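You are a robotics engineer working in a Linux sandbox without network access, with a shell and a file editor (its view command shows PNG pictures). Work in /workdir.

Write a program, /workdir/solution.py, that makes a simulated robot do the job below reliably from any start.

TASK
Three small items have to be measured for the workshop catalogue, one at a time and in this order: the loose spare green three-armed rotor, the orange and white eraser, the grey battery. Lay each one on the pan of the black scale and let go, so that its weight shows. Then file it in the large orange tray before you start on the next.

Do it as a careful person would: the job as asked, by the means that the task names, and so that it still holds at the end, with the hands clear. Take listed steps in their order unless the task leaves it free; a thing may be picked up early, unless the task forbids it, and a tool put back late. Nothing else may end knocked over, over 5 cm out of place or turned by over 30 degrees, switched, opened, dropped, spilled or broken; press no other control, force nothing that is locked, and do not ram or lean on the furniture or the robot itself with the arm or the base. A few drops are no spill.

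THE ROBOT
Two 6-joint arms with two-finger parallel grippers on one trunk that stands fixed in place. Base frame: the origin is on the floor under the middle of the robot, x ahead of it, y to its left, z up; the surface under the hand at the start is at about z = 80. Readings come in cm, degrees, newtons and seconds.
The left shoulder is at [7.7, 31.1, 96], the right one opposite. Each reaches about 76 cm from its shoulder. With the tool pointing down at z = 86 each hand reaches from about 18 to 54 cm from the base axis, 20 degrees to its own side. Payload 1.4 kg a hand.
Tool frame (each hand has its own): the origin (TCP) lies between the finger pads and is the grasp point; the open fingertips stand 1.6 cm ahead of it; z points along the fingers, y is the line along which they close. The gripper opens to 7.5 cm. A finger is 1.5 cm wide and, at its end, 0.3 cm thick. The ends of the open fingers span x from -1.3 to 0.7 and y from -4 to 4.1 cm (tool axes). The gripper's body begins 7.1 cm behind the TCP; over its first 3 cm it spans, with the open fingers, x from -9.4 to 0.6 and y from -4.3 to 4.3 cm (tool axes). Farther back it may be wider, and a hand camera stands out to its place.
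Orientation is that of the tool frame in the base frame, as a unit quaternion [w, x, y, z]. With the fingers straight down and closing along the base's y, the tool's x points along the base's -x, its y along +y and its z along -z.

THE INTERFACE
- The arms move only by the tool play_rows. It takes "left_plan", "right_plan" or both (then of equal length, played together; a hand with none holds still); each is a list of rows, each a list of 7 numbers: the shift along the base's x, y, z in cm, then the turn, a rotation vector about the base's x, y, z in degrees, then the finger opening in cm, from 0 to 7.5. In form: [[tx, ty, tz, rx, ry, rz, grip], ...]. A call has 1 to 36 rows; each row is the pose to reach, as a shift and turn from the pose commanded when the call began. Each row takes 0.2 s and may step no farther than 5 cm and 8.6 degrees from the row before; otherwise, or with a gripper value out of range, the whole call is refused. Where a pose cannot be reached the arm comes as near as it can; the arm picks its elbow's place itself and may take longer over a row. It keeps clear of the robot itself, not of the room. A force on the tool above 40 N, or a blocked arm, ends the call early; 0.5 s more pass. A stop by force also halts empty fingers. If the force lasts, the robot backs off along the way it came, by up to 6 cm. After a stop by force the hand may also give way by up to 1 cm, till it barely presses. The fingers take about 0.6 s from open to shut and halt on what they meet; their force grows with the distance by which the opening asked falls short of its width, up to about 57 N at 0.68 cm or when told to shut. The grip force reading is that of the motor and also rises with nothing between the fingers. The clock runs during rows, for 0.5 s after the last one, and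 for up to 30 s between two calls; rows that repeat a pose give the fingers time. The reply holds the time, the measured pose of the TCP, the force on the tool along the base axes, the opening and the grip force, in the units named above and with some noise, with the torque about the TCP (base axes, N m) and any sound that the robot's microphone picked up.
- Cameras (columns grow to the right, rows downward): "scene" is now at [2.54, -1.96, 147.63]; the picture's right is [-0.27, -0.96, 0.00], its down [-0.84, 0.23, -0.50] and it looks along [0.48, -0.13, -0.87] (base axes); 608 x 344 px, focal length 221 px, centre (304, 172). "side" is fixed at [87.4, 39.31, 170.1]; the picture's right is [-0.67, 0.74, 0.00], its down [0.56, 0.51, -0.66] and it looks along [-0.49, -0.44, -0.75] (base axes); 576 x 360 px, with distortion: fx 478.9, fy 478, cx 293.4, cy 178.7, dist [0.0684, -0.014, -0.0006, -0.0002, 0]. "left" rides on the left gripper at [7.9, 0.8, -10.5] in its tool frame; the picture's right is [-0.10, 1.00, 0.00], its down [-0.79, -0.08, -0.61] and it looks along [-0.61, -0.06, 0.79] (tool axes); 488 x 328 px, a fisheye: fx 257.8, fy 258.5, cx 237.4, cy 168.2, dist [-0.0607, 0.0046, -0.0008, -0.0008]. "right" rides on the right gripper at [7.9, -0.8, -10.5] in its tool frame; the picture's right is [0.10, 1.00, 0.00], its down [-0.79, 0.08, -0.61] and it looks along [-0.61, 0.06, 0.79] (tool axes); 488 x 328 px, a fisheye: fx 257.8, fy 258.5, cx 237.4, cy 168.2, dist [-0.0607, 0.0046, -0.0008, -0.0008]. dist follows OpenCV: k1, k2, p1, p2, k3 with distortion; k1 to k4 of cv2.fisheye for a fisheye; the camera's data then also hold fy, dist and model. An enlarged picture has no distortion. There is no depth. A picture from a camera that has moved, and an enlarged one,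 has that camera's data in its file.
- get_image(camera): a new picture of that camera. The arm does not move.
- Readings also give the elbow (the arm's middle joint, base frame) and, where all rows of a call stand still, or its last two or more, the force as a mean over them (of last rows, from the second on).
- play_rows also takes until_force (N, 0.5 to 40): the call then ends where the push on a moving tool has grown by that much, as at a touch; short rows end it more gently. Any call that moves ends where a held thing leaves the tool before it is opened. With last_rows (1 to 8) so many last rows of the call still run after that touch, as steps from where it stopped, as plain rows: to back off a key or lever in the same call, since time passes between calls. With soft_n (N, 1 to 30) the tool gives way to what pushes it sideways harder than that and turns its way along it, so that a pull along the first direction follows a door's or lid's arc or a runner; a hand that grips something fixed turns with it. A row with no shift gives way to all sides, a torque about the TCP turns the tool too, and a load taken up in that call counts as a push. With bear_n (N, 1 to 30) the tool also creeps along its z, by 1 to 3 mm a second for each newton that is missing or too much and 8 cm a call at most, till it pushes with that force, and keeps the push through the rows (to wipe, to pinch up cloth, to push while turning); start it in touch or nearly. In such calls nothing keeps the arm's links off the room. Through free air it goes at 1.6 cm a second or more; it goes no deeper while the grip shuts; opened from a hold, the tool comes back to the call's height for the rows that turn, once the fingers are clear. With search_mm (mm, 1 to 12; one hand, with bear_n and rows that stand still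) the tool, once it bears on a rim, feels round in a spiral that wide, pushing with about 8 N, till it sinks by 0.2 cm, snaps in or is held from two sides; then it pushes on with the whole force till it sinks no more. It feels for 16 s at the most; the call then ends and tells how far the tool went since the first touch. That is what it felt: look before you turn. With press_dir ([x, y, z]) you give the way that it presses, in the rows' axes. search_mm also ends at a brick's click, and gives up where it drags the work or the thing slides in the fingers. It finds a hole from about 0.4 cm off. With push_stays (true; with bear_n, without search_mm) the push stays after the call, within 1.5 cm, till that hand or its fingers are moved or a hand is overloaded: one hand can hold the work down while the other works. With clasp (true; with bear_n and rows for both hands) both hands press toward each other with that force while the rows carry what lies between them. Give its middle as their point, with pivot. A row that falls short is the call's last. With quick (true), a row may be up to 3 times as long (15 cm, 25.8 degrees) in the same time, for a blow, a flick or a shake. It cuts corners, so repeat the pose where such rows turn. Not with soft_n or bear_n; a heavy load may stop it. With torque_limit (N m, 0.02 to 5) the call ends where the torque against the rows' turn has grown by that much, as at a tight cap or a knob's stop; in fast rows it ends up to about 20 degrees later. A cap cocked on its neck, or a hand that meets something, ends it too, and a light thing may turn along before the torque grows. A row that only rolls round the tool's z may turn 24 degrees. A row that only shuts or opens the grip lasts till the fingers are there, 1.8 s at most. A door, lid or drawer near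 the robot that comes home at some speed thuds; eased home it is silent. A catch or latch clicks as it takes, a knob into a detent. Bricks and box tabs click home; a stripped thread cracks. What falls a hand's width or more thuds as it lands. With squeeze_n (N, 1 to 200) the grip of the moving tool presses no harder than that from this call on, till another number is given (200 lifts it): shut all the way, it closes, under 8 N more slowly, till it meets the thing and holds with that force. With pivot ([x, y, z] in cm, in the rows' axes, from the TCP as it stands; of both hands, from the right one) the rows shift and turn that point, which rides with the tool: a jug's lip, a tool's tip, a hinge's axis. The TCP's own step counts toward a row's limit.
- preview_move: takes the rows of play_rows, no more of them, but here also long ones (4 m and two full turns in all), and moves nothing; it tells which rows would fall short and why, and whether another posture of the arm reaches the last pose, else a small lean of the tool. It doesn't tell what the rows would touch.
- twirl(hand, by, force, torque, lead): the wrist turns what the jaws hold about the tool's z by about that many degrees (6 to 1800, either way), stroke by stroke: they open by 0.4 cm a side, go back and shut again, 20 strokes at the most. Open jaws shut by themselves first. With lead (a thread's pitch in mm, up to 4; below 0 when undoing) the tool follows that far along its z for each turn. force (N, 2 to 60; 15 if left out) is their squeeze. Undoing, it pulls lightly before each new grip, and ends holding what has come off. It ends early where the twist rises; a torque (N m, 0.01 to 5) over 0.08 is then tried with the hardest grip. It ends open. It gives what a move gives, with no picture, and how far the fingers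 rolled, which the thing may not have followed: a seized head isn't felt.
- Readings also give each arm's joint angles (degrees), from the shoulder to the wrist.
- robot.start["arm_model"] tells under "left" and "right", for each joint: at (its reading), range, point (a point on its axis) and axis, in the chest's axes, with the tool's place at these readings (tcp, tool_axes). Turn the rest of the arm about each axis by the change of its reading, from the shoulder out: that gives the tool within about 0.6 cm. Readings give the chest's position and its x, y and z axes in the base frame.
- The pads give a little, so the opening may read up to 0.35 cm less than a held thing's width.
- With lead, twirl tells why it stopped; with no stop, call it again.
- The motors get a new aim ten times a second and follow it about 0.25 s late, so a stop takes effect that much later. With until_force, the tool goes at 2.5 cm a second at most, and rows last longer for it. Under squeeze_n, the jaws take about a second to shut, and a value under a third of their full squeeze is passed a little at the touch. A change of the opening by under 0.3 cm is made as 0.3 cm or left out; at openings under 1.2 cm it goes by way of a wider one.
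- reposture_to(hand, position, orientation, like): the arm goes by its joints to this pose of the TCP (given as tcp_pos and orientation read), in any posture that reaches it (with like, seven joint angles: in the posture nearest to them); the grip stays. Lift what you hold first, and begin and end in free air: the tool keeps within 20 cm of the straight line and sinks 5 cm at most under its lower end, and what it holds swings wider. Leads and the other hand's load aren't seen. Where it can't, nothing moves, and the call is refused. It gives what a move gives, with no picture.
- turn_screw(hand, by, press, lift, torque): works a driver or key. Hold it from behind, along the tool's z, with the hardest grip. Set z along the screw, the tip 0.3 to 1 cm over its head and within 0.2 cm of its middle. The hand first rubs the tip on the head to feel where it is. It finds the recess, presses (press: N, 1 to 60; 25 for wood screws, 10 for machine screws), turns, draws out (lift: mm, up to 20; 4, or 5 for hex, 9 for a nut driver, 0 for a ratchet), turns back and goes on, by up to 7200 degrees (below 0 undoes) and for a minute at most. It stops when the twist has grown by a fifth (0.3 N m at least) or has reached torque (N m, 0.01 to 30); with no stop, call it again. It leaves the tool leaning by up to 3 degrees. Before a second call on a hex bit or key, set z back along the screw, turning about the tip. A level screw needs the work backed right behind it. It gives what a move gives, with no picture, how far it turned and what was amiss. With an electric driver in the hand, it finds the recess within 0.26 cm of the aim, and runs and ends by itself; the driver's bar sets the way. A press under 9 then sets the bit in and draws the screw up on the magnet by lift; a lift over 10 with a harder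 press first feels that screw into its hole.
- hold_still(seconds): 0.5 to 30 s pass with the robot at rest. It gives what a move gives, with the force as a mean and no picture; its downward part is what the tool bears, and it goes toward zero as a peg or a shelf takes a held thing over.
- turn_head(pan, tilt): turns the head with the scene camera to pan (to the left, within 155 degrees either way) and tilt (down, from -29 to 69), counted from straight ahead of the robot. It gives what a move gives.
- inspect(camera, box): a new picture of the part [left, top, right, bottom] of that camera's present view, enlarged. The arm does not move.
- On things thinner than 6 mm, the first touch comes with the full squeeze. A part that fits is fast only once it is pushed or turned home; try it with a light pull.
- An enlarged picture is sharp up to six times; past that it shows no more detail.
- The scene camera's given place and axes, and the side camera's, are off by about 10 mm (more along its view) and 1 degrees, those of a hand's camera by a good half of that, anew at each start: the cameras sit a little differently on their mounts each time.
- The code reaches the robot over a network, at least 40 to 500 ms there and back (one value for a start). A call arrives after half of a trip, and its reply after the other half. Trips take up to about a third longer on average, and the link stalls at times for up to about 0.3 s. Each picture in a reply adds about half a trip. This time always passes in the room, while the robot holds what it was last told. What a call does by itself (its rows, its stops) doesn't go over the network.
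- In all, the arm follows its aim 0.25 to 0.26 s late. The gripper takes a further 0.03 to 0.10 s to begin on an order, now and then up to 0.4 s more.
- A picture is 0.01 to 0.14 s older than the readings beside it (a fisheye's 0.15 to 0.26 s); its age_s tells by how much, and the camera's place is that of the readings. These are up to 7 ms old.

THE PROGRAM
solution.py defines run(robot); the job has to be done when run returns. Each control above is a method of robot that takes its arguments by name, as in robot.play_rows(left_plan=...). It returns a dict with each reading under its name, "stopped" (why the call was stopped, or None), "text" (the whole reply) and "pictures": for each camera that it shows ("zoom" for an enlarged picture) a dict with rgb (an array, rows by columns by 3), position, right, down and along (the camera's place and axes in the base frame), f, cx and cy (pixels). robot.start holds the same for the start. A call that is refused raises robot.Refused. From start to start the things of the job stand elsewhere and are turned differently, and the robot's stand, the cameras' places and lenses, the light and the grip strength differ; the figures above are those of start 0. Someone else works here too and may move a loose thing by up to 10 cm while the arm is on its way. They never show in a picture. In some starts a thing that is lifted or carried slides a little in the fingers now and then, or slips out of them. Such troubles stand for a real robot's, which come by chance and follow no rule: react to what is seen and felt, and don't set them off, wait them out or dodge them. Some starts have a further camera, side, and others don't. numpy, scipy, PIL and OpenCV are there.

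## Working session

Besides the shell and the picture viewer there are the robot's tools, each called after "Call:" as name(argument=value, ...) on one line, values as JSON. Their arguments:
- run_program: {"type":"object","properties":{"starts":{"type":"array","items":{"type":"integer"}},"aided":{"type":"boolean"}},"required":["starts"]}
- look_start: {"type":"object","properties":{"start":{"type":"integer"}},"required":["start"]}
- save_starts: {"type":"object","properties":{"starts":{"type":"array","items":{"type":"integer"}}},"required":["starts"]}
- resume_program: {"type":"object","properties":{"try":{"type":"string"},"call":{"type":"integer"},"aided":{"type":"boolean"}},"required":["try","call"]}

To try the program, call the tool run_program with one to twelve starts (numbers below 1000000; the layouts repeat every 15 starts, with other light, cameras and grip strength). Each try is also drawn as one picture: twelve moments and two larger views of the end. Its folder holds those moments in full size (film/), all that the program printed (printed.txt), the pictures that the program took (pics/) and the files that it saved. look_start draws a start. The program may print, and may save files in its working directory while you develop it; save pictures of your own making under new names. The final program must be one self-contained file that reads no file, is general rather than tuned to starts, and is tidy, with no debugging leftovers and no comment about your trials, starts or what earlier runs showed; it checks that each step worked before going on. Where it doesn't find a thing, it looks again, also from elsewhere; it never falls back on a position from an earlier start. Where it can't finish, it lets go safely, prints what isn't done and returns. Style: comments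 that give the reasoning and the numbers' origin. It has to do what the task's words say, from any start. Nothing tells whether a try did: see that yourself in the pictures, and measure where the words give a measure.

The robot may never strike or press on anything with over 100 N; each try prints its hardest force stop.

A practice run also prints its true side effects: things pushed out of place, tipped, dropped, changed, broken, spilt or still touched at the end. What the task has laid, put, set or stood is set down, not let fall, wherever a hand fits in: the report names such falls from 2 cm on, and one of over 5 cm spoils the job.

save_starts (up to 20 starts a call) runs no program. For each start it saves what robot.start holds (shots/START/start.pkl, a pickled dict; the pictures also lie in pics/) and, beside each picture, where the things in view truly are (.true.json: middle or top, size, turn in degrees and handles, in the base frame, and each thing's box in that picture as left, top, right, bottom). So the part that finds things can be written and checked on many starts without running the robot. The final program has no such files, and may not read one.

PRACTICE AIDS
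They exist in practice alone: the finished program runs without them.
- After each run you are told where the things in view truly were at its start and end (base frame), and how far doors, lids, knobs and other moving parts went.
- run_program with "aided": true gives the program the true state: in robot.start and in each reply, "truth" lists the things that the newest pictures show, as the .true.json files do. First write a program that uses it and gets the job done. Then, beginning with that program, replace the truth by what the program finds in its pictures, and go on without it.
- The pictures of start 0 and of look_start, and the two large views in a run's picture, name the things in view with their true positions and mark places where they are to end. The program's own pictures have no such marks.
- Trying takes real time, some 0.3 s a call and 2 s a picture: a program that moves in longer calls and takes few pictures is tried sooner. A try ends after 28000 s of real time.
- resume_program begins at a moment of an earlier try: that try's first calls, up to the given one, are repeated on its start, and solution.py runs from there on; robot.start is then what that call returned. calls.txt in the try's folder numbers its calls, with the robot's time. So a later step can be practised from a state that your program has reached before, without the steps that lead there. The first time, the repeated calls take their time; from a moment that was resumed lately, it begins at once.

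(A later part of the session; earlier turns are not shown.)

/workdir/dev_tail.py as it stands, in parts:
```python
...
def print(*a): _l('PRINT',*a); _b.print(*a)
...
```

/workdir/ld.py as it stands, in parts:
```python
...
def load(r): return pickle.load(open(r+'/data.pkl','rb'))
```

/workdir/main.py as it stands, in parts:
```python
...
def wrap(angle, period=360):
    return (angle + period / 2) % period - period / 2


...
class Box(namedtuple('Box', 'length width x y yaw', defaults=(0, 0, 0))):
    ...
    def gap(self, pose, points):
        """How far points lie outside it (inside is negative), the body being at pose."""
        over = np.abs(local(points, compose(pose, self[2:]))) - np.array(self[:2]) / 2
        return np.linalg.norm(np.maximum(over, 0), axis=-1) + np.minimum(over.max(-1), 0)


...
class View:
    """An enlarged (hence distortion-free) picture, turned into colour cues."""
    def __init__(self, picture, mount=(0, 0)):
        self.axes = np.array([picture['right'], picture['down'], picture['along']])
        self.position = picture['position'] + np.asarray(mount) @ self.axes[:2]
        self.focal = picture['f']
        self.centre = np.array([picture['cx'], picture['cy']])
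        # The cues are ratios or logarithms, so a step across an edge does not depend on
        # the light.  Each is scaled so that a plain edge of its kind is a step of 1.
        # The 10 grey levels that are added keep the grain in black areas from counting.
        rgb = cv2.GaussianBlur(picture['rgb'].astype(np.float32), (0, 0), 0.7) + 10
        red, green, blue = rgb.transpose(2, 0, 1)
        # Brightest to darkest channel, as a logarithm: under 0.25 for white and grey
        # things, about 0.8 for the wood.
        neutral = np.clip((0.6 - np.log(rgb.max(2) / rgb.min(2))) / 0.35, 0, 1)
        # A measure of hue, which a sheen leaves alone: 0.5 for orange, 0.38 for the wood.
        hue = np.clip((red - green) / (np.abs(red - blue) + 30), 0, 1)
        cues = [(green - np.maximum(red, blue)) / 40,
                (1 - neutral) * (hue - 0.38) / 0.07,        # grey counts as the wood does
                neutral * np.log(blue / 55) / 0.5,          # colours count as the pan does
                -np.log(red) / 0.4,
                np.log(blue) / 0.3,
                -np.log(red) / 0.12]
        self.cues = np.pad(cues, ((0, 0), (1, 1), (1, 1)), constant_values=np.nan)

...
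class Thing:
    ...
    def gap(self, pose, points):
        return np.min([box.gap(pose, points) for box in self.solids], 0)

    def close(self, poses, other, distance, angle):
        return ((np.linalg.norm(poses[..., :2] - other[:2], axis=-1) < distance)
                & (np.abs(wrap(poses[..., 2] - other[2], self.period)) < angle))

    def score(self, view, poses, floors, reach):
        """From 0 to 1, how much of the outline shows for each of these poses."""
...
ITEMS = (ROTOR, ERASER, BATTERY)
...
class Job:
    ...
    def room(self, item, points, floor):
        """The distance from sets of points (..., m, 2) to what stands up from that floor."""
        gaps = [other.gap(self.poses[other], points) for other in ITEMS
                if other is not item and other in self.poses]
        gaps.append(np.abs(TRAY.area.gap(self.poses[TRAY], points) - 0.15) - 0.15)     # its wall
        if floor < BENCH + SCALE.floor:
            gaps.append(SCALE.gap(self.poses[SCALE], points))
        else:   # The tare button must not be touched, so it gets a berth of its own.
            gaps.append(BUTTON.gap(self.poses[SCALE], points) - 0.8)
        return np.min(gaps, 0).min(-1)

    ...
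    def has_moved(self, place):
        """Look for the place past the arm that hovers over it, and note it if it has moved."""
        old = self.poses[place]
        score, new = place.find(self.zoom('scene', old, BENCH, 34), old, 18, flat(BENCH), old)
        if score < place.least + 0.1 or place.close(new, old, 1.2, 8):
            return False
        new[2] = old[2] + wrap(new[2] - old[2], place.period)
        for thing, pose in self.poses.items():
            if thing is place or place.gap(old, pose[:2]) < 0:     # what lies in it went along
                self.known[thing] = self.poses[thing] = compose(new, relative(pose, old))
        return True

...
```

```bash
cd /workdir && cut -c1-200 runs/012_start56/log.txt | head -52; echo; cut -c1-200 runs/012_start54/log.txt | sed -n 58,85p
```

```text
  13.5    grip 0.0 -> 0.0 z 93.99
  13.5 calibrate left True [-0.39, 0.61] #0
  20.2    grip 0.0 -> 0.0 z 93.98
  20.2 calibrate right True [-0.06, -0.0] #1
  23.8 search 7.6s call 15 {'scale': 0.83, 'tray': 1.0, 'rotor': 1.0, 'eraser': 0.99, 'battery': 1.0}
  23.8        rotor [39.62, 29.33, 26.1] vs known None true [36.8, 26.6, 80.5, 85.0, 0.0]
  23.8        eraser [37.79, 14.86, 166.78] vs known None true [35.4, 13.8, 80.6, 166.0, 0.0]
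  23.8        battery [49.68, 28.34, 6.51] vs known None true [46.3, 26.5, 80.5, 9.0, 0.0]
  23.8 PLAN 0.4s rotor scale cost 0.45 left lean 15 hold [-1.0, 1.73, 300.0] margin 1.4 spot [42.07, 0.34, 15.0] local [1.8, 0.0, 15.52]
  36.4    find rotor left #5 1.12 [36.52, 27.76, 23.66] d [-3.1, -1.57, -2.44]
  36.4 PRINT Looking again: the rotor is not where it was expected.
  39.7 search 7.3s call 22 {'scale': 1.02, 'tray': 1.18, 'rotor': 1.12, 'eraser': 1.18, 'battery': 1.18}
  39.7        rotor [39.61, 29.31, 25.87] vs known [3.1, 1.55, 2.21] true [36.8, 26.6, 80.5, 85.0, 0.0]
  39.7        eraser [37.76, 14.87, 166.21] vs known [-0.04, 0.02, -0.57] true [35.4, 13.8, 80.6, 166.0, 0.0]
  39.7        battery [49.69, 28.36, 6.84] vs known [0.01, 0.01, 0.33] true [46.3, 26.5, 80.5, 9.0, 0.0]
  39.7 PLAN 0.4s rotor scale cost 0.71 left lean 15 hold [2.0, 0.0, 0.0] margin 1.4 spot [42.06, 0.39, 315.0] local [1.8, -0.0, -44.89]
  51.7    find rotor left #9 0.56 [36.61, 27.56, 24.03] d [-3.0, -1.74, -1.85]
  51.7 PRINT Looking again: the rotor is gone from under the hand.
  54.6 search 7.4s call 29 {'scale': 1.02, 'tray': 1.18, 'rotor': 1.18, 'eraser': 1.17, 'battery': 1.18}
  54.6        rotor [39.63, 29.32, 26.56] vs known [0.01, 0.01, 0.68] true [36.8, 26.6, 80.5, 85.0, 0.0]
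  54.6        eraser [37.77, 14.87, 166.5] vs known [0.01, -0.0, 0.28] true [35.4, 13.8, 80.6, 166.0, 0.0]
  54.6        battery [49.7, 28.35, 6.93] vs known [0.02, -0.01, 0.1] true [46.3, 26.5, 80.5, 9.0, 0.0]
  54.6 PLAN 0.3s rotor scale cost 0.84 left lean 15 hold [-1.0, 1.73, 300.0] margin 1.4 spot [42.08, 0.24, 15.0] local [1.8, 0.0, 16.25]
  67.0    find rotor left #13 1.12 [36.51, 27.8, 23.76] d [-3.11, -1.52, -2.8]
  71.1    find rotor left #14 0.97 [36.62, 28.05, 29.62] d [0.11, 0.25, 5.85]
  81.2    landed [0.04, 0.0, 5.96] z 0.18 elbow 131.1
  81.2    find rotor left #15 0.85 [37.13, 27.3, 23.32] d [0.51, -0.75, -6.3]
  87.7    find rotor left #16 1.0 [36.95, 27.6, 25.69] d [-0.17, 0.3, 2.38]
  97.8    landed [-0.07, -0.07, 2.3] z 0.15 elbow 131.5
  97.8    find rotor left #17 0.86 [37.1, 27.26, 23.72] d [0.15, -0.34, -1.97]
 100.9    grip 0.0 -> 0.69 z 80.15
 100.9    picked offset [-2.53, -2.06, 0.0] sag 0.15 tip [35.44, 28.72, 80.15] true [36.9, 26.7, 80.5, 84.0, 0.0]
 100.9    FAKE scale [40.28, 0.28, 358.75] -> [42.96, 9.71, 354.32]
 109.6    find scale scene #18 0.92 [40.25, 0.32, -0.78] d [-2.7, -9.39, 4.9]
 109.6    has_moved True [40.25, 0.32, 359.22]
 114.4    find scale scene #19 1.0 [40.29, 0.32, -0.99] d [0.04, 0.0, -0.21]
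 114.4    has_moved False [40.25, 0.32, 359.22]
 123.8    landed [-0.79, -0.0, -0.24] z 0.6 elbow 86.5
 127.5    grip 2.29 -> 2.31 z 82.51
 133.9 search 7.2s call 91 {'scale': 1.01, 'tray': 1.18, 'rotor': 1.18, 'eraser': 1.12, 'battery': 1.18}
 133.9        rotor [42.25, -1.28, 13.85] vs known [0.2, -1.57, -1.15] true [39.5, -2.3, 82.3, 76.0, 0.0]
 133.9        eraser [37.75, 14.88, 166.01] vs known [3.11, 9.86, -5.39] true [35.4, 13.8, 80.6, 166.0, 0.0]
 133.9        battery [49.7, 28.37, 6.98] vs known [-0.01, 0.02, 0.04] true [46.3, 26.5, 80.5, 9.0, 0.0]
 133.9    find display scene #23 1.18 [31.93, 0.45, -0.48] d [0.16, 0.04, -0.23]
 133.9    weight shows True
 133.9 PLAN 1.5s rotor tray cost 0.68 right lean 15 hold [-1.0, -1.73, 420.0] margin 1.4 spot [34.28, -22.17, 315.0] local [4.0, 1.0, 175.69]
 149.0    find rotor right #24 1.09 [39.5, -0.09, 16.68] d [-0.22, 3.25, 2.83]
 149.0 PRINT Looking again: the rotor is not where it was expected.
 153.5 search 7.9s call 99 {'scale': 1.02, 'tray': 1.18, 'rotor': 1.12, 'eraser': 1.17, 'battery': 1.18}
 153.5        rotor [42.23, -1.28, 13.65] vs known [0.2, -3.25, -3.03] true [39.5, -2.3, 82.3, 76.0, 0.0]
 153.5        eraser [37.79, 14.86, 166.23] vs known [0.04, -0.01, 0.22] true [35.4, 13.8, 80.6, 166.0, 0.0]
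 153.5        battery [49.69, 28.36, 7.37] vs known [-0.0, -0.01, 0.39] true [46.3, 26.5, 80.5, 9.0, 0.0]

 202.6 PRINT Looking again: the fingers did not get round the rotor.
 207.8 search 7.6s call 170 {'scale': 1.18, 'tray': 1.18, 'rotor': 1.18, 'eraser': 1.17, 'battery': 1.18}
 207.8        rotor [37.06, -20.65, 67.33] vs known [-1.06, 0.12, 4.78] true [36.7, -20.8, 81.1, 8.0, 21.0]
 207.8        eraser [30.91, 22.92, 139.38] vs known [-0.02, 0.01, 0.22] true [31.9, 22.1, 80.6, 140.0, 0.0]
 207.8        battery [35.22, 32.64, 151.76] vs known [-0.02, -0.03, 0.99] true [36.0, 31.7, 80.5, 152.0, 0.0]
 207.8 PLAN 0.3s rotor tray cost 1.03 right lean 15 hold [-1.0, 1.73, 300.0] margin 1.0 spot [44.63, -25.48, 75.0] local [4.0, -1.0, -45.25]
 219.9    find rotor right #33 1.05 [38.41, -19.7, 69.69] d [1.07, 0.84, 2.36]
 222.4    find rotor right #34 1.0 [38.46, -19.72, 68.32] d [0.05, -0.02, -1.37]
 231.7    landed [0.19, 0.01, -1.01] z 0.42 elbow 125.0
 231.7    find rotor right #35 0.77 [38.2, -20.11, 61.25] d [-0.27, -0.39, -7.07]
 234.2    grip 0.0 -> 0.9 z 80.41
 234.2    picked offset [1.14, 0.54, 0.0] sag 0.42 tip [36.31, -20.06, 80.41] true [36.9, -20.5, 81.1, 11.0, 19.0]
 234.2    FAKE tray [45.78, -29.44, 120.25] -> [41.28, -30.06, 130.85]
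 239.4    find tray scene #36 0.77 [45.76, -29.41, 119.49] d [4.48, 0.66, -11.36]
 239.4    has_moved False [41.28, -30.06, 130.85]
 251.8    landed [-0.1, 0.01, 0.06] z 1.12 elbow 121.5
 258.1    grip 2.32 -> 2.33 z 81.55
 262.3 search 7.1s call 215 {'scale': 1.18, 'tray': 1.14, 'rotor': 1.12, 'eraser': 1.17, 'battery': 1.18}
 262.3        rotor [38.93, -26.55, 91.36] vs known [-0.49, -0.17, 5.76] true [38.8, -26.8, 81.6, 25.0, 18.0]
 262.3        eraser [30.92, 22.92, 139.45] vs known [0.01, -0.01, 0.07] true [31.9, 22.1, 80.6, 140.0, 0.0]
 262.3        battery [35.21, 32.67, 151.29] vs known [-0.01, 0.03, -0.47] true [36.0, 31.7, 80.5, 152.0, 0.0]
 262.3 PLAN 0.3s rotor tray cost 0.66 right lean 15 hold [-1.0, -1.73, 240.0] margin 1.4 spot [47.79, -32.88, 120.0] local [-4.0, -0.0, -0.07]
 273.7    find rotor right #40 1.18 [40.41, -26.46, 89.2] d [0.34, -0.45, -2.16]
 276.2    find rotor right #41 1.05 [40.41, -26.89, 90.69] d [-0.0, -0.43, 1.49]
 285.4    landed [0.01, -0.02, 1.37] z 0.36 elbow 111.9
 285.4    find rotor right #42 1.05 [40.43, -27.02, 92.2] d [0.02, -0.13, 1.5]
 288.3    grip 0.0 -> 0.75 z 80.63
 288.3    picked offset [1.5, -0.47, 0.0] sag 0.36 tip [42.25, -27.86, 80.63] true [39.1, -27.0, 81.7, 31.0, 13.0]
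```

```bash
cd /workdir && cat > t12.py <<'EOF'
import sys,pickle,glob,numpy as np,main as M
from multiprocessing import Pool
TH={t.name:t for t in (M.SCALE,M.TRAY)}
def one(r):
    out=[]
    d=pickle.load(open(r+'/data.pkl','rb'))
    for i,x in enumerate(d):
        for f in x['fits']:
            if f['name'] in TH and f['radius']==18:
                t=TH[f['name']]; v=M.View(x['pic']); old=np.array(f['expected'],float)
                so=t.score(v,old[None],np.array([M.BENCH]),0.8*t.grid)[0]
                sn=t.score(v,f['pose'][None],np.array([M.BENCH]),0.8*t.grid)[0]
                dd=np.linalg.norm(f['pose'][:2]-old[:2]); da=abs(M.wrap(f['pose'][2]-old[2],t.period))
                out.append((r[5:],i,t.name,round(f['score'],2),round(sn,2),round(so,2),round(dd,1),round(da,1)))
    return out
if __name__=='__main__':
    rs=sorted(glob.glob('runs/00[89]_*')+glob.glob('runs/01[02]_*'))
    with Pool(4) as p: res=sum(p.map(one,rs),[])
    pickle.dump(res,open('hm.pkl','wb'))
    for name in TH:
        near=[r for r in res if r[2]==name and r[6]<1.2 and r[7]<8]
        print(name,'near',len(near),'raw new pct',np.percentile([r[4] for r in near],[0,5,25,50]),'old pct',np.percentile([r[5] for r in near],[0,5,25,50]))
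        for r in res:
            if r[2]==name and not(r[6]<1.2 and r[7]<8): print('   ',r)
EOF
python3 t12.py; nproc
```

```text
scale near 74 raw new pct [0.70999998 0.75       0.81       0.83999997] old pct [0.60000002 0.69299999 0.79000002 0.82999998]
    ('012_start47', 8, 'scale', 0.92, np.float32(0.8), np.float32(0.16), np.float64(6.7), np.float64(4.4))
    ('012_start47', 38, 'scale', 0.89, np.float32(0.77), np.float32(0.08), np.float64(5.9), np.float64(1.0))
    ('012_start47', 55, 'scale', 0.9, np.float32(0.78), np.float32(0.08), np.float64(5.5), np.float64(7.0))
    ('012_start52', 8, 'scale', 1.02, np.float32(0.9), np.float32(0.1), np.float64(8.5), np.float64(5.5))
    ('012_start52', 34, 'scale', 0.9, np.float32(0.78), np.float32(0.07), np.float64(8.4), np.float64(2.2))
    ('012_start52', 57, 'scale', 1.03, np.float32(0.91), np.float32(0.17), np.float64(4.5), np.float64(12.8))
    ('012_start54', 8, 'scale', 0.98, np.float32(0.86), np.float32(0.13), np.float64(8.6), np.float64(5.1))
    ('012_start54', 57, 'scale', 0.9, np.float32(0.78), np.float32(0.05), np.float64(5.0), np.float64(10.2))
    ('012_start54', 74, 'scale', 0.96, np.float32(0.84), np.float32(0.08), np.float64(5.1), np.float64(0.6))
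    ('012_start56', 18, 'scale', 0.92, np.float32(0.8), np.float32(0.07), np.float64(9.8), np.float64(4.9))
    ('012_start56', 45, 'scale', 0.95, np.float32(0.83), np.float32(0.16), np.float64(4.1), np.float64(10.0))
    ('012_start56', 68, 'scale', 0.75, np.float32(0.63), np.float32(0.09), np.float64(8.2), np.float64(10.5))
    ('012_start56', 75, 'scale', 0.89, np.float32(0.77), np.float32(0.13), np.float64(9.5), np.float64(6.8))
tray near 75 raw new pct [0.57999998 0.65700001 0.73000002 0.79000002] old pct [0.57999998 0.64999998 0.72000003 0.77999997]
    ('012_start47', 23, 'tray', 0.47, np.float32(0.35), np.float32(0.0), np.float64(8.4), np.float64(7.5))
    ('012_start47', 30, 'tray', 1.11, np.float32(0.99), np.float32(0.12), np.float64(9.7), np.float64(1.3))
    ('012_start47', 47, 'tray', 0.89, np.float32(0.77), np.float32(0.04), np.float64(9.1), np.float64(14.8))
    ('012_start47', 64, 'tray', 0.84, np.float32(0.72), np.float32(0.12), np.float64(7.1), np.float64(2.1))
    ('012_start52', 19, 'tray', 0.77, np.float32(0.65), np.float32(0.05), np.float64(5.5), np.float64(3.2))
    ('012_start52', 26, 'tray', 0.88, np.float32(0.7), np.float32(0.2), np.float64(2.5), np.float64(10.5))
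    ('012_start52', 49, 'tray', 1.04, np.float32(0.92), np.float32(0.02), np.float64(5.2), np.float64(11.4))
    ('012_start52', 66, 'tray', 0.84, np.float32(0.72), np.float32(0.02), np.float64(4.9), np.float64(0.1))
    ('012_start54', 17, 'tray', 0.69, np.float32(0.57), np.float32(0.06), np.float64(5.5), np.float64(2.6))
    ('012_start54', 36, 'tray', 0.77, np.float32(0.65), np.float32(0.02), np.float64(4.5), np.float64(11.4))
    ('012_start54', 43, 'tray', 1.06, np.float32(0.94), np.float32(0.12), np.float64(8.5), np.float64(0.8))
    ('012_start54', 66, 'tray', 0.95, np.float32(0.83), np.float32(0.23), np.float64(4.4), np.float64(13.0))
    ('012_start54', 83, 'tray', 1.08, np.float32(0.96), np.float32(0.08), np.float64(4.7), np.float64(10.7))
    ('012_start56', 37, 'tray', 0.83, np.float32(0.71), np.float32(0.26), np.float64(4.6), np.float64(1.5))
    ('012_start56', 60, 'tray', 0.89, np.float32(0.77), np.float32(0.18), np.float64(6.0), np.float64(8.3))
    ('012_start56', 84, 'tray', 0.83, np.float32(0.71), np.float32(0.03), np.float64(9.5), np.float64(1.4))
2
```

```bash
cd /workdir && cat > t13.py <<'EOF'
import glob,re,ast,numpy as np
L=dict(scale=.65,tray=.7,rotor=.75,eraser=.8,battery=.88)
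S={k:[] for k in L}
for f in sorted(glob.glob('runs/00[89]_*/log.txt')+glob.glob('runs/01[02]_*/log.txt')):
    for l in open(f):
        if ' search ' in l:
            d=ast.literal_eval(l[l.index('{'):])
            for k,v in d.items():
                S[k].append(v)
                if v<L[k]+0.05: print(f[5:-8],l.strip()[:30],k,v)
for k in S: print(k,len(S[k]),np.percentile(S[k],[0,1,5,25,50]).round(2))
EOF
python3 t13.py; grep -h PRINT runs/00[89]_*/log.txt runs/010*/log.txt | cut -c8- | sort | uniq -c | sort -rn
```

```text
scale 216 [0.81 0.84 0.95 1.03 1.13]
tray 216 [0.79 0.86 0.97 1.16 1.18]
rotor 216 [0.85 1.   1.   1.18 1.18]
eraser 216 [0.9  0.93 0.95 1.   1.07]
battery 216 [1.   1.   1.   1.18 1.18]
     21 PRINT All three items are weighed and filed.
     13 PRINT Looking again: the right arm stopped: the held thing left the tool (simulated).
      6 PRINT Looking again: the left arm stopped: the held thing left the tool (simulated).
      4 PRINT Looking again: the rotor is gone from under the hand.
      2 PRINT Looking again: the rotor is not where it was expected.
      2 PRINT Looking again: the eraser is not where it was expected.
      1 PRINT Looking again: the right arm stopped: stopped in row 1 (right hand): the held thing left the tool; the commanded pose is now the measured one.
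```

```bash
cd /workdir && python3 - <<'EOF'
s=open('main.py').read()
a="""        if score < place.least + 0.1 or place.close(new, old, 1.2, 8):
            return False
"""
b="""        # The arm hides up to half of the outline, so a lower score has to do.
        if score < place.least - 0.1 or place.close(new, old, 1.2, 8):
            return False
"""
assert a in s; s=s.replace(a,b)
a="""        gaps = [other.gap(self.poses[other], points) for other in ITEMS
                if other is not item and other in self.poses]
"""
b="""        gaps = [other.gap(self.known[other], points) for other in ITEMS
                if other is not item and other in self.known]
"""
assert a in s; s=s.replace(a,b)
open('main.py','w').write(s)
EOF
python3 -m pyflakes main.py 2>/dev/null; python3 -c "import main"; awk 'length>100' main.py; cp main.py solution.py; md5sum main.py solution.py
```

```text
775cfccc6c1228557a574a8ad6c823d5  main.py
775cfccc6c1228557a574a8ad6c823d5  solution.py
```

Call:
run_program(starts=[105,121,137,153,169,185,201,217])

```text
start 105: the program ran to its end; ended at 461 s after 300 calls; force stops 0; side effects: none; picture: runs/013_start105/film.png
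truly, at the start (base frame, cm): spare printed rotor without magnets middle [53.2, 11.9, 80.5], turned -97.0 degrees; bench scale pan top [47.3, -6.1, 81.8], turned -90.0 degrees; orange block tray top [49.5, -35.0, 80.2], turned -133.0 degrees; eraser middle [34.3, 11.1, 80.6], turned 98.0 degrees; grey battery middle [34.7, 18.5, 80.5], turned 41.0 degrees; bench scale tare button middle [36.9, -11.6, 81.9], slid to -0.0 (shut 0.0, open 0.2); bench scale middle [45.5, -6.1, 80.9], turned -90.0 degrees; orange block tray middle [49.5, -35.0, 80.8], turned -133.0 degrees; pencil middle [57.8, 49.5, 80.4], turned -85.0 degrees; green lever middle [70.0, -25.0, 85.8], turned to -0.0 degrees (shut 0.0, open 360.0); medium rail middle [70.0, -16.0, 81.8], turned -90.0 degrees; start tile middle [70.0, -7.0, 82.5], turned -90.0 degrees; ball lift middle [70.0, -25.1, 85.6], turned -90.0 degrees; riser block middle [70.0, -7.0, 80.6], turned -150.0 degrees; wooden ball dish middle [65.5, 5.9, 81.1], turned -90.0 degrees; red wire middle [69.3, -30.0, 81.4]
truly, at the end (base frame, cm): spare printed rotor without magnets middle [45.9, -37.7, 80.7], turned 107.0 degrees; bench scale pan top [47.3, -6.1, 81.8], turned -90.0 degrees; orange block tray top [49.5, -35.0, 80.2], turned -133.0 degrees; eraser middle [50.6, -30.3, 80.8], turned 3.0 degrees; grey battery middle [50.9, -33.7, 80.7], turned 3.0 degrees; orange block tray middle [49.5, -35.0, 80.8], turned -133.0 degrees; pencil middle [57.8, 49.5, 80.4], turned -85.0 degrees; bench scale tare button middle [36.9, -11.6, 81.9], slid to -0.0 (shut 0.0, open 0.2); catch tile middle [70.0, -49.0, 88.6], turned -90.0 degrees; riser block middle [70.0, -49.0, 87.6], turned -30.0 degrees
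truly, parts that move: bench scale tare button slides from 0 (shut) to 2 (open) mm: -0 at the start, -0 to -0 on the way, -0 at the end; green lever turns from 0 (shut) to 360 (open) degrees: -0 at the start, -0 to -0 on the way, -0 at the end; test key slides from 0 (shut) to 3 (open) mm: -0 at the start, -0 to -0 on the way, -0 at the end; yellow release key slides from 0 (shut) to 5 (open) mm: -0 at the start, -0 to -0 on the way, -0 at the end
All three items are weighed and filed.

start 121: the program ran to its end; ended at 457 s after 295 calls; force stops 0; side effects: none; picture: runs/013_start121/film.png
truly, at the start (base frame, cm): spare printed rotor without magnets middle [50.5, 24.5, 80.5], turned -8.0 degrees; bench scale pan top [47.3, -6.0, 81.8], turned -90.0 degrees; orange block tray top [50.0, -28.5, 80.2], turned 159.0 degrees; eraser middle [53.3, 12.5, 80.6], turned 143.0 degrees; grey battery middle [35.9, 14.3, 80.5], turned 79.0 degrees; bench scale tare button middle [36.9, -11.5, 81.9], slid to -0.0 (shut 0.0, open 0.2); bench scale middle [45.5, -6.0, 80.9], turned -90.0 degrees; orange block tray middle [50.0, -28.5, 80.8], turned 159.0 degrees; pencil middle [57.8, 49.5, 80.4], turned -85.0 degrees; blue ball middle [64.3, 4.5, 81.1], turned -90.0 degrees; yellow release key middle [68.6, -6.1, 83.8], slid to -0.0 (shut 0.0, open 0.5); green ball middle [63.8, 7.0, 81.1], turned -90.0 degrees; wooden ball dish middle [65.5, 6.0, 81.1], turned -90.0 degrees; start tile middle [70.0, -7.0, 82.5], turned -90.0 degrees; medium rail middle [70.0, -16.0, 81.8], turned -90.0 degrees; red ball middle [66.9, 4.7, 81.1], turned -90.0 degrees
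truly, at the end (base frame, cm): spare printed rotor without magnets middle [53.4, -29.5, 80.7], turned -124.0 degrees; bench scale pan top [47.3, -6.0, 81.8], turned -90.0 degrees; orange block tray top [50.0, -28.5, 80.2], turned 159.0 degrees; eraser middle [45.9, -25.4, 80.8], turned 177.0 degrees; grey battery middle [44.7, -29.2, 80.7], turned 12.0 degrees; pencil middle [57.8, 49.5, 80.4], turned -85.0 degrees; orange block tray middle [50.0, -28.5, 80.8], turned 159.0 degrees; bench scale tare button middle [36.9, -11.5, 81.9], slid to -0.0 (shut 0.0, open 0.2)
truly, parts that move: bench scale tare button slides from 0 (shut) to 2 (open) mm: -0 at the start, -0 to -0 on the way, -0 at the end; yellow release key slides from 0 (shut) to 5 (open) mm: -0 at the start, -0 to -0 on the way, -0 at the end; test key slides from 0 (shut) to 3 (open) mm: -0 at the start, -0 to -0 on the way, -0 at the end; green lever turns from 0 (shut) to 360 (open) degrees: -0 at the start, -0 to -0 on the way, -0 at the end
All three items are weighed and filed.

start 137: the program ran to its end; ended at 441 s after 281 calls; force stops 0; side effects: none; picture: runs/013_start137/film.png
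truly, at the start (base frame, cm): spare printed rotor without magnets middle [41.9, 16.7, 80.5], turned -21.0 degrees; bench scale pan top [37.3, -10.7, 81.8], turned -90.0 degrees; orange block tray top [36.4, -45.3, 80.2], turned -64.0 degrees; eraser middle [32.2, 6.3, 80.6], turned -81.0 degrees; grey battery middle [24.7, 13.8, 80.5], turned 83.0 degrees; bench scale tare button middle [26.9, -16.2, 81.9], slid to -0.0 (shut 0.0, open 0.2); bench scale middle [35.5, -10.7, 80.9], turned -90.0 degrees; orange battery middle [52.7, 16.6, 80.7], turned -86.0 degrees; green ball middle [53.8, 2.3, 81.1], turned -90.0 degrees; yellow battery tray middle [54.5, 14.3, 80.5], turned -84.0 degrees; blue ball middle [54.3, -0.2, 81.1], turned -90.0 degrees; orange battery middle [55.8, 16.6, 80.7], turned -98.0 degrees; wooden ball dish middle [55.5, 1.3, 81.1], turned -90.0 degrees; silver ball middle [56.4, 2.7, 81.1], turned -90.0 degrees; red ball middle [56.9, 0.0, 81.1], turned -90.0 degrees; yellow release key middle [58.6, -11.1, 83.8], slid to -0.0 (shut 0.0, open 0.5)
truly, at the end (base frame, cm): spare printed rotor without magnets middle [33.9, -41.8, 80.7], turned -149.0 degrees; bench scale pan top [37.3, -10.7, 81.8], turned -90.0 degrees; orange block tray top [36.4, -45.3, 80.2], turned -64.0 degrees; eraser middle [38.9, -48.6, 80.8], turned 151.0 degrees; grey battery middle [37.4, -43.5, 80.7], turned 31.0 degrees; orange block tray middle [36.4, -45.3, 80.8], turned -64.0 degrees; pencil middle [47.8, 44.5, 80.4], turned -85.0 degrees; catch tile middle [60.0, -54.0, 88.6], turned -90.0 degrees; riser block middle [60.0, -54.0, 87.6], turned -30.0 degrees; riser block middle [60.0, -54.0, 86.6], turned -90.0 degrees; riser block middle [60.0, -54.0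, 85.6], turned -90.0 degrees; long rail middle [60.0, -42.0, 89.1], turned -90.0 degrees; riser block middle [60.0, -54.0, 84.6], turned -90.0 degrees; riser block middle [60.0, -54.0, 83.6], turned -30.0 degrees; riser block middle [60.0, -54.0, 82.6], turned -30.0 degrees; riser block middle [60.0, -54.0, 81.6], turned 90.0 degrees
truly, parts that move: bench scale tare button slides from 0 (shut) to 2 (open) mm: -0 at the start, -0 to -0 on the way, -0 at the end; yellow release key slides from 0 (shut) to 5 (open) mm: -0 at the start, -0 to -0 on the way, -0 at the end; test key slides from 0 (shut) to 3 (open) mm: -0 at the start, -0 to -0 on the way, -0 at the end; green lever turns from 0 (shut) to 360 (open) degrees: -0 at the start, -0 to -0 on the way, -0 at the end
All three items are weighed and filed.

start 153: the program ran to its end; ended at 379 s after 291 calls; force stops 0; side effects: none; picture: runs/013_start153/film.png
truly, at the start (base frame, cm): spare printed rotor without magnets middle [38.5, 23.1, 80.5], turned -26.0 degrees; bench scale pan top [39.0, 5.0, 81.8], turned -90.0 degrees; orange block tray top [41.1, -29.0, 80.2], turned -105.0 degrees; eraser middle [31.2, 22.0, 80.6], turned -90.0 degrees; grey battery middle [29.4, 33.0, 80.5], turned -110.0 degrees; bench scale tare button middle [28.6, -0.5, 81.9], slid to -0.0 (shut 0.0, open 0.2); bench scale middle [37.2, 5.0, 80.9], turned -90.0 degrees; orange battery middle [54.4, 32.3, 80.7], turned -86.0 degrees; green ball middle [55.5, 18.0, 81.1], turned -90.0 degrees; yellow battery tray middle [56.2, 30.0, 80.5], turned -84.0 degrees; blue ball middle [56.0, 15.5, 81.1], turned -90.0 degrees; orange battery middle [57.5, 32.3, 80.7], turned -98.0 degrees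; wooden ball dish middle [57.2, 17.0, 81.1], turned -90.0 degrees; silver ball middle [58.1, 18.4, 81.1], turned -90.0 degrees; orange block tray middle [41.1, -29.0, 80.8], turned -105.0 degrees; red ball middle [58.6, 15.7, 81.1], turned -90.0 degrees
truly, at the end (base frame, cm): spare printed rotor without magnets middle [41.7, -32.8, 80.7], turned -122.0 degrees; bench scale pan top [39.0, 5.0, 81.8], turned -90.0 degrees; orange block tray top [41.0, -29.0, 80.2], turned -105.0 degrees; eraser middle [43.1, -24.7, 80.8], turned -16.0 degrees; grey battery middle [38.6, -29.7, 80.7], turned 179.0 degrees; pencil middle [52.8, 54.5, 80.4], turned -85.0 degrees; orange block tray middle [41.0, -29.0, 80.8], turned -105.0 degrees; orange battery middle [54.4, 32.3, 80.7], turned -86.0 degrees; red release key middle [63.1, -57.1, 83.3], slid to -0.0 (shut 0.0, open 0.5); orange battery middle [57.5, 32.3, 80.7], turned -98.0 degrees; catch tile middle [65.0, -44.0, 88.6], turned -90.0 degrees; yellow battery tray middle [56.2, 30.0, 80.5], turned -84.0 degrees; riser block middle [65.0, -44.0, 87.6], turned -30.0 degrees; riser block middle [65.0, -44.0, 86.6], turned -90.0 degrees; riser block middle [65.0, -44.0, 85.6], turned -90.0 degrees; riser block middle [65.0, -44.0, 84.6], turned -90.0 degrees
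truly, parts that move: bench scale tare button slides from 0 (shut) to 2 (open) mm: -0 at the start, -0 to -0 on the way, -0 at the end; yellow release key slides from 0 (shut) to 5 (open) mm: -0 at the start, -0 to -0 on the way, -0 at the end; red release key slides from 0 (shut) to 5 (open) mm: -0 at the start, -0 to -0 on the way, -0 at the end; test key slides from 0 (shut) to 3 (open) mm: -0 at the start, -0 to -0 on the way, -0 at the end; green lever turns from 0 (shut) to 360 (open) degrees: -0 at the start, -0 to -0 on the way, -0 at the end
All three items are weighed and filed.

start 169: the program ran to its end; ended at 380 s after 309 calls; force stops 0; side effects: none; picture: runs/013_start169/film.png
truly, at the start (base frame, cm): spare printed rotor without magnets middle [44.4, 24.1, 80.5], turned 6.0 degrees; bench scale pan top [42.3, 4.0, 81.8], turned -90.0 degrees; orange block tray top [46.5, -27.4, 80.2], turned 32.0 degrees; eraser middle [33.5, 28.0, 80.6], turned -102.0 degrees; grey battery middle [30.9, 36.3, 80.5], turned 34.0 degrees; bench scale tare button middle [31.9, -1.5, 81.9], slid to -0.0 (shut 0.0, open 0.2); bench scale middle [40.5, 4.0, 80.9], turned -90.0 degrees; orange battery middle [57.7, 31.3, 80.7], turned -86.0 degrees; orange block tray middle [46.5, -27.4, 80.8], turned 32.0 degrees; green ball middle [58.8, 17.0, 81.1], turned -90.0 degrees; yellow battery tray middle [59.5, 29.0, 80.5], turned -84.0 degrees; blue ball middle [59.3, 14.5, 81.1], turned -90.0 degrees; orange battery middle [60.8, 31.3, 80.7], turned -98.0 degrees; wooden ball dish middle [60.5, 16.0, 81.1], turned -90.0 degrees; silver ball middle [61.4, 17.4, 81.1], turned -90.0 degrees; red ball middle [61.9, 14.7, 81.1], turned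 -90.0 degrees
truly, at the end (base frame, cm): spare printed rotor without magnets middle [49.6, -22.7, 80.7], turned -90.0 degrees; bench scale pan top [42.3, 4.0, 81.8], turned -90.0 degrees; orange block tray top [46.5, -27.4, 80.2], turned 32.0 degrees; eraser middle [42.8, -29.8, 80.8], turned -179.0 degrees; grey battery middle [49.0, -27.0, 80.7], turned 61.0 degrees; pencil middle [52.8, 49.5, 80.4], turned -85.0 degrees; orange block tray middle [46.5, -27.4, 80.8], turned 32.0 degrees; catch tile middle [65.0, -49.0, 88.6], turned -90.0 degrees; riser block middle [65.0, -49.0, 87.6], turned -30.0 degrees; riser block middle [65.0, -49.0, 86.6], turned -90.0 degrees; riser block middle [65.0, -49.0, 85.6], turned -90.0 degrees; riser block middle [65.0, -49.0, 84.6], turned -90.0 degrees; red release key middle [63.1, -62.1, 83.3], slid to -0.0 (shut 0.0, open 0.5); riser block middle [65.0, -49.0, 83.6], turned -30.0 degrees; orange battery middle [57.7, 31.3, 80.7], turned -86.0 degrees; riser block middle [65.0, -49.0, 82.6], turned -30.0 degrees
truly, parts that move: bench scale tare button slides from 0 (shut) to 2 (open) mm: -0 at the start, -0 to -0 on the way, -0 at the end; yellow release key slides from 0 (shut) to 5 (open) mm: -0 at the start, -0 to -0 on the way, -0 at the end; red release key slides from 0 (shut) to 5 (open) mm: -0 at the start, -0 to -0 on the way, -0 at the end; test key slides from 0 (shut) to 3 (open) mm: -0 at the start, -0 to -0 on the way, -0 at the end; green lever turns from 0 (shut) to 360 (open) degrees: -0 at the start, -0 to -0 on the way, -0 at the end
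All three items are weighed and filed.

start 185: the program ran to its end; ended at 391 s after 301 calls; force stops 0; side effects: none; picture: runs/013_start185/film.png
truly, at the start (base frame, cm): spare printed rotor without magnets middle [49.1, 17.6, 80.5], turned 120.0 degrees; bench scale pan top [48.1, 0.0, 81.8], turned -90.0 degrees; orange block tray top [44.8, -27.0, 80.2], turned -56.0 degrees; eraser middle [39.2, 12.9, 80.6], turned 124.0 degrees; grey battery middle [40.8, 29.3, 80.5], turned 126.0 degrees; bench scale tare button middle [37.7, -5.5, 81.9], slid to -0.0 (shut 0.0, open 0.2); bench scale middle [46.3, 0.0, 80.9], turned -90.0 degrees; orange block tray middle [44.8, -27.0, 80.8], turned -56.0 degrees; pencil middle [52.8, 49.5, 80.4], turned -85.0 degrees; yellow release key middle [63.6, -6.1, 83.8], slid to -0.0 (shut 0.0, open 0.5); start tile middle [65.0, -7.0, 82.5], turned -90.0 degrees; medium rail middle [65.0, -16.0, 81.8], turned -90.0 degrees; riser block middle [65.0, -7.0, 80.6], turned -150.0 degrees; green lever middle [65.0, -25.0, 85.8], turned to -0.0 degrees (shut 0.0, open 360.0); ball lift middle [65.0, -25.1, 85.6], turned -90.0 degrees; gold ball middle [65.0, -25.0, 81.4], turned -90.0 degrees
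truly, at the end (base frame, cm): spare printed rotor without magnets middle [46.3, -29.9, 80.7], turned 58.0 degrees; bench scale pan top [48.1, 0.0, 81.8], turned -90.0 degrees; orange block tray top [44.8, -27.0, 80.2], turned -56.0 degrees; eraser middle [42.6, -21.9, 80.8], turned -166.0 degrees; grey battery middle [40.1, -26.8, 80.7], turned 163.0 degrees; pencil middle [52.8, 49.5, 80.4], turned -85.0 degrees; orange block tray middle [44.8, -27.0, 80.8], turned -56.0 degrees; catch tile middle [65.0, -49.0, 88.6], turned -90.0 degrees; riser block middle [65.0, -49.0, 87.6], turned -30.0 degrees; riser block middle [65.0, -49.0, 86.6], turned -90.0 degrees; riser block middle [65.0, -49.0, 85.6], turned -90.0 degrees; riser block middle [65.0, -49.0, 84.6], turned -90.0 degrees; red release key middle [63.1, -62.1, 83.3], slid to -0.0 (shut 0.0, open 0.5); riser block middle [65.0, -49.0, 83.6], turned -30.0 degrees; riser block middle [65.0, -49.0, 82.6], turned -30.0 degrees; riser block middle [65.0, -49.0, 81.6], turned 90.0 degrees
truly, parts that move: bench scale tare button slides from 0 (shut) to 2 (open) mm: -0 at the start, -0 to -0 on the way, -0 at the end; yellow release key slides from 0 (shut) to 5 (open) mm: -0 at the start, -0 to -0 on the way, -0 at the end; green lever turns from 0 (shut) to 360 (open) degrees: -0 at the start, -0 to -0 on the way, -0 at the end; red release key slides from 0 (shut) to 5 (open) mm: -0 at the start, -0 to -0 on the way, -0 at the end; teal release key slides from 0 (shut) to 5 (open) mm: -0 at the start, -0 to -0 on the way, -0 at the end
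Looking again: the eraser is not where it was expected.
All three items are weighed and filed.

start 201: the program ran to its end; ended at 510 s after 284 calls; force stops 0; side effects: none; picture: runs/013_start201/film.png
truly, at the start (base frame, cm): spare printed rotor without magnets middle [41.9, 17.3, 80.5], turned -100.0 degrees; bench scale pan top [37.3, -6.2, 81.8], turned -90.0 degrees; orange block tray top [38.4, -37.0, 80.2], turned -18.0 degrees; eraser middle [26.2, 18.4, 80.6], turned -92.0 degrees; grey battery middle [34.0, 24.5, 80.5], turned 133.0 degrees; bench scale tare button middle [26.9, -11.7, 81.9], slid to -0.0 (shut 0.0, open 0.2); bench scale middle [35.5, -6.2, 80.9], turned -90.0 degrees; orange battery middle [52.7, 21.1, 80.7], turned -86.0 degrees; yellow battery tray middle [54.5, 18.8, 80.5], turned -84.0 degrees; orange battery middle [55.8, 21.1, 80.7], turned -98.0 degrees; wooden ball dish middle [55.5, 5.8, 81.1], turned -90.0 degrees; test key middle [65.8, 13.5, 81.8], slid to -0.0 (shut 0.0, open 0.3); battery tester middle [66.5, 15.5, 80.8], turned -82.0 degrees; orange block tray middle [38.4, -37.0, 80.8], turned -18.0 degrees; pencil middle [47.8, 49.5, 80.4], turned -85.0 degrees; yellow release key middle [58.6, -6.1, 83.8], slid to -0.0 (shut 0.0, open 0.5)
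truly, at the end (base frame, cm): spare printed rotor without magnets middle [34.2, -35.4, 80.7], turned 169.0 degrees; bench scale pan top [37.3, -6.2, 81.8], turned -90.0 degrees; orange block tray top [38.4, -37.0, 80.2], turned -18.0 degrees; eraser middle [41.8, -40.1, 80.8], turned -11.0 degrees; grey battery middle [43.7, -36.5, 80.7], turned 169.0 degrees; orange block tray middle [38.4, -37.0, 80.8], turned -18.0 degrees; pencil middle [47.8, 49.5, 80.4], turned -85.0 degrees; catch tile middle [60.0, -49.0, 88.6], turned -90.0 degrees; riser block middle [60.0, -49.0, 87.6], turned -30.0 degrees; riser block middle [60.0, -49.0, 86.6], turned -90.0 degrees; riser block middle [60.0, -49.0, 85.6], turned -90.0 degrees; riser block middle [60.0, -49.0, 84.6], turned -90.0 degrees; red release key middle [58.1, -62.1, 83.3], slid to -0.0 (shut 0.0, open 0.5); riser block middle [60.0, -49.0, 83.6], turned -30.0 degrees; riser block middle [60.0, -49.0, 82.6], turned -30.0 degrees; riser block middle [60.0, -49.0, 81.6], turned 90.0 degrees
truly, parts that move: bench scale tare button slides from 0 (shut) to 2 (open) mm: -0 at the start, -0 to -0 on the way, -0 at the end; test key slides from 0 (shut) to 3 (open) mm: -0 at the start, -0 to -0 on the way, -0 at the end; yellow release key slides from 0 (shut) to 5 (open) mm: -0 at the start, -0 to -0 on the way, -0 at the end; green lever turns from 0 (shut) to 360 (open) degrees: -0 at the start, -0 to -0 on the way, -0 at the end; red release key slides from 0 (shut) to 5 (open) mm: -0 at the start, -0 to -0 on the way, -0 at the end
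All three items are weighed and filed.

start 217: the program ran to its end; ended at 378 s after 287 calls; force stops 0; side effects: none; picture: runs/013_start217/film.png
truly, at the start (base frame, cm): spare printed rotor without magnets middle [53.2, 18.5, 80.5], turned -49.0 degrees; bench scale pan top [47.3, 1.8, 81.8], turned -90.0 degrees; orange block tray top [54.9, -23.8, 80.2], turned 2.0 degrees; eraser middle [42.3, 15.5, 80.6], turned -53.0 degrees; grey battery middle [34.9, 17.9, 80.5], turned 0.0 degrees; bench scale tare button middle [36.9, -3.7, 81.9], slid to -0.0 (shut 0.0, open 0.2); bench scale middle [45.5, 1.8, 80.9], turned -90.0 degrees; orange block tray middle [54.9, -23.8, 80.8], turned 2.0 degrees; pencil middle [57.8, 54.5, 80.4], turned -85.0 degrees; yellow release key middle [68.6, -1.1, 83.8], slid to -0.0 (shut 0.0, open 0.5); blue ball middle [64.3, 12.3, 81.1], turned -90.0 degrees
truly, at the end (base frame, cm): spare printed rotor without magnets middle [51.6, -23.6, 80.7], turned -104.0 degrees; bench scale pan top [47.3, 1.8, 81.8], turned -90.0 degrees; orange block tray top [54.9, -23.8, 80.2], turned 2.0 degrees; eraser middle [58.4, -23.7, 80.8], turned 1.0 degrees; grey battery middle [47.6, -19.9, 80.7], turned 46.0 degrees; pencil middle [57.8, 54.5, 80.4], turned -85.0 degrees; orange block tray middle [54.9, -23.8, 80.8], turned 2.0 degrees
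truly, parts that move: bench scale tare button slides from 0 (shut) to 2 (open) mm: -0 at the start, -0 to -0 on the way, -0 at the end; yellow release key slides from 0 (shut) to 5 (open) mm: -0 at the start, -0 to -0 on the way, -0 at the end; red release key slides from 0 (shut) to 5 (open) mm: -0 at the start, -0 to -0 on the way, -0 at the end; green lever turns from 0 (shut) to 360 (open) degrees: -0 at the start, -0 to -0 on the way, -0 at the end
All three items are weighed and filed.
```

```bash
cd /workdir; ls runs/013_start105 runs/013_start105/film; ls runs/013_start105/pics | head -20; ls runs/013_start105/pics | wc -l; grep -n inspect runs/013_start105/calls.txt | cut -c1-160 | head -20; cat mont.py
```

```text
runs/013_start105:
calls.txt
film
film.png
pics
printed.txt
solution.py

runs/013_start105/film:
00_0s.png
01_21s.png
02_53s.png
03_70s.png
04_94s.png
05_120s.png
06_151s.png
07_202s.png
08_252s.png
09_301s.png
10_382s.png
11_461s.png
000_left.json
000_left.png
000_right.json
000_right.png
000_scene.json
000_scene.png
000_side.json
000_side.png
005_scene.json
005_scene.png
009_zoom.json
009_zoom.png
013_zoom.json
013_zoom.png
016_zoom.json
016_zoom.png
020_zoom.json
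020_zoom.png
021_zoom.json
021_zoom.png
116
7:7 14.0 s inspect
10:10 21.3 s inspect
13:13 24.9 s inspect
16:16 29.3 s inspect
17:17 29.8 s inspect
18:18 30.4 s inspect
21:21 43.5 s inspect
23:23 45.6 s inspect
31:31 55.0 s inspect
39:39 68.5 s inspect
60:60 98.5 s inspect
61:61 99.0 s inspect
62:62 99.5 s inspect
63:63 107.0 s inspect
66:66 113.6 s inspect
70:70 118.2 s inspect
78:78 127.5 s inspect
84:84 135.1 s inspect
95:95 148.2 s inspect
105:105 164.2 s inspect
import sys,cv2,numpy as np,os
def mont(files,out,cols=3,w=600,labels=None):
    ims=[]
    for i,f in enumerate(files):
        im=cv2.imread(f) if isinstance(f,str) else f
        s=w/im.shape[1]; im=cv2.resize(im,None,fx=s,fy=s,interpolation=cv2.INTER_AREA if s<1 else cv2.INTER_CUBIC)
        lab=labels[i] if labels else (os.path.basename(f) if isinstance(f,str) else str(i))
        cv2.putText(im,lab,(4,16),0,0.5,(255,255,0),1)
        ims.append(im)
    h=max(i.shape[0] for i in ims)
    ims=[cv2.copyMakeBorder(i,0,h-i.shape[0]+2,0,w-i.shape[1]+2,0) for i in ims]
    while len(ims)%cols: ims.append(np.zeros_like(ims[0]))
    cv2.imwrite(out,np.vstack([np.hstack(ims[i:i+cols]) for i in range(0,len(ims),cols)]))
if __name__=='__main__':
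    mont(sys.argv[4:],sys.argv[1],int(sys.argv[2]),int(sys.argv[3]))
```

View /workdir/runs/013_start217/film.png

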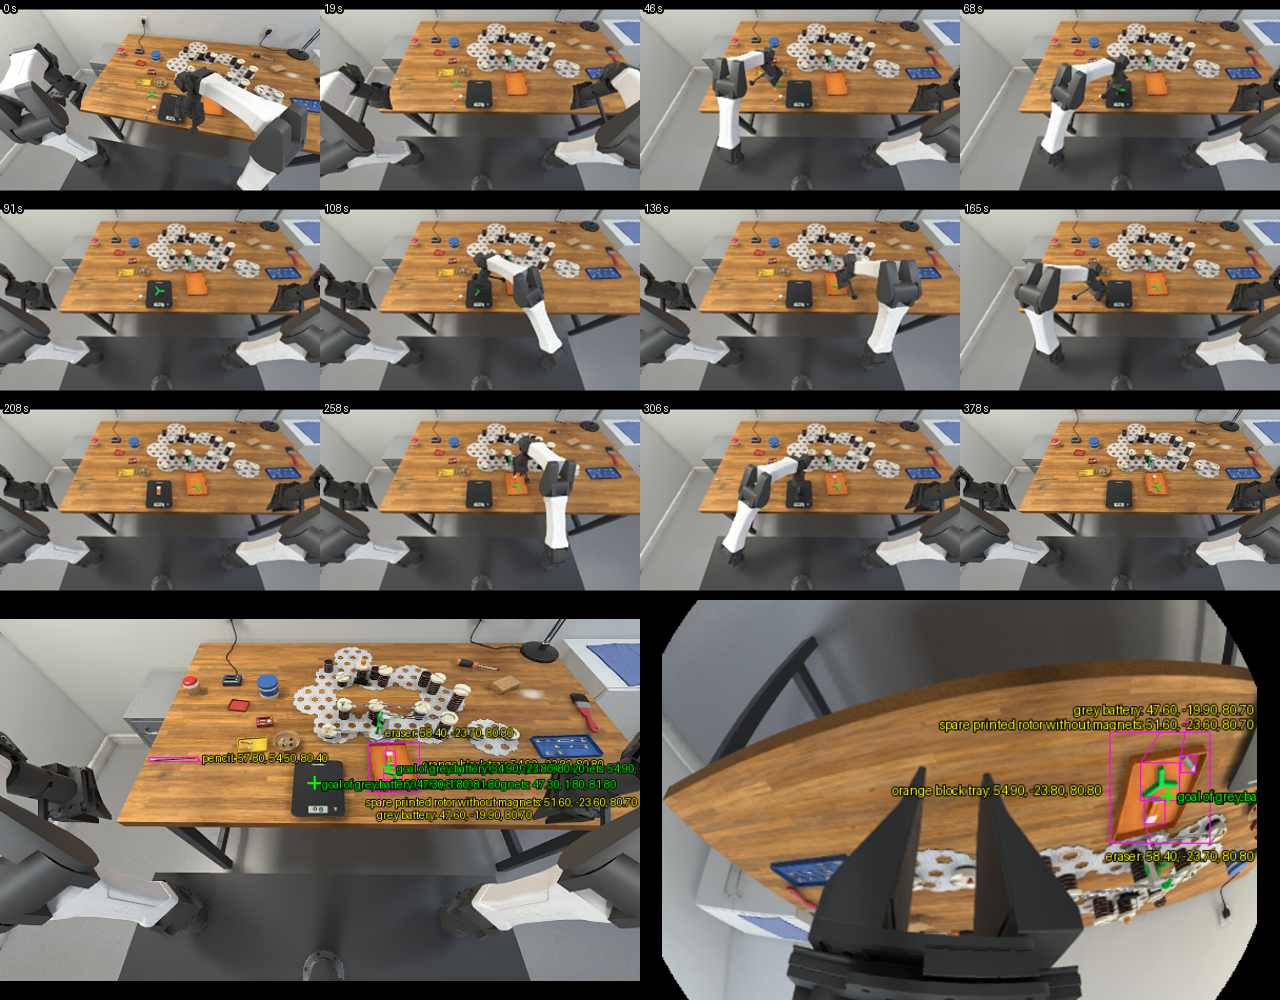

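```bash
cd /workdir && cat runs/013_start105/pics/016_zoom.json; cat > ver.py <<'EOF'
# per try: the three display zooms with the bench tile taken just before, and the last look at the tray
import sys,glob,json,cv2,numpy as np
rows=[]
for r in sys.argv[1:]:
    fs=sorted(glob.glob('runs/%s/pics/*_zoom.json'%r)); J=[json.load(open(f)) for f in fs]
    sc=[i for i,j in enumerate(J) if j['position'][2]>135 and j['position'][0]<20]
    disp=[i for i in sc if i-1 in sc and i-2 in sc and i-3 in sc and J[i]['f']>1.6*J[i-2]['f']]
    cells=[]
    for i in disp:
        d=cv2.imread(fs[i][:-4]+'png'); j=J[i]; A=np.array([j['right'],j['down'],j['along']])
        h,w=d.shape[:2]; ray=A.T@np.array([(w/2-j['cx'])/j['f'],(h/2-j['cy'])/j['f'],1]); P=np.array(j['position'])+ray*(81.8-j['position'][2])/ray[2]
        m=J[i-2]; q=np.array([m['right'],m['down'],m['along']])@(P+[9,0,0]-np.array(m['position'])); u=np.array([m['cx'],m['cy']])+m['f']*q[:2]/q[2]; s=m['f']/q[2]
        t=cv2.imread(fs[i-2][:-4]+'png'); t=cv2.getRectSubPix(t,(int(22*s),int(22*s)),(float(u[0]),float(u[1]))); t=cv2.resize(t,(130,130),interpolation=cv2.INTER_AREA)
        d=cv2.resize(d[int(h/2-w/7):int(h/2+w/7),int(w/2-w/7):int(w/2+w/7)],(130,130),interpolation=cv2.INTER_AREA)
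        cells+= [t,d]
    cells=(cells+[np.zeros((130,130,3),np.uint8)]*8)[:6]
    t=cv2.imread(fs[sc[-1]][:-4]+'png'); t=cv2.resize(t,(230,130),interpolation=cv2.INTER_AREA)
    row=np.hstack(cells+[t]); cv2.putText(row,'%s n=%d'%(r.split('start')[1],len(disp)),(2,12),0,0.45,(255,255,0),1); rows.append(row)
cv2.imwrite('v/t.png',np.vstack(rows))
EOF
python3 ver.py $(cd runs; ls -d 013_*)
```

```text
{"position": [17.03, -35.44, 103.64], "right": [-0.0979, 0.995, -0.0193], "down": [0.6018, 0.0746, 0.7952], "along": [0.7927, 0.0663, -0.6061], "f": 397.8, "cx": 246.1, "cy": 339.3, "age_s": 0.183}
```

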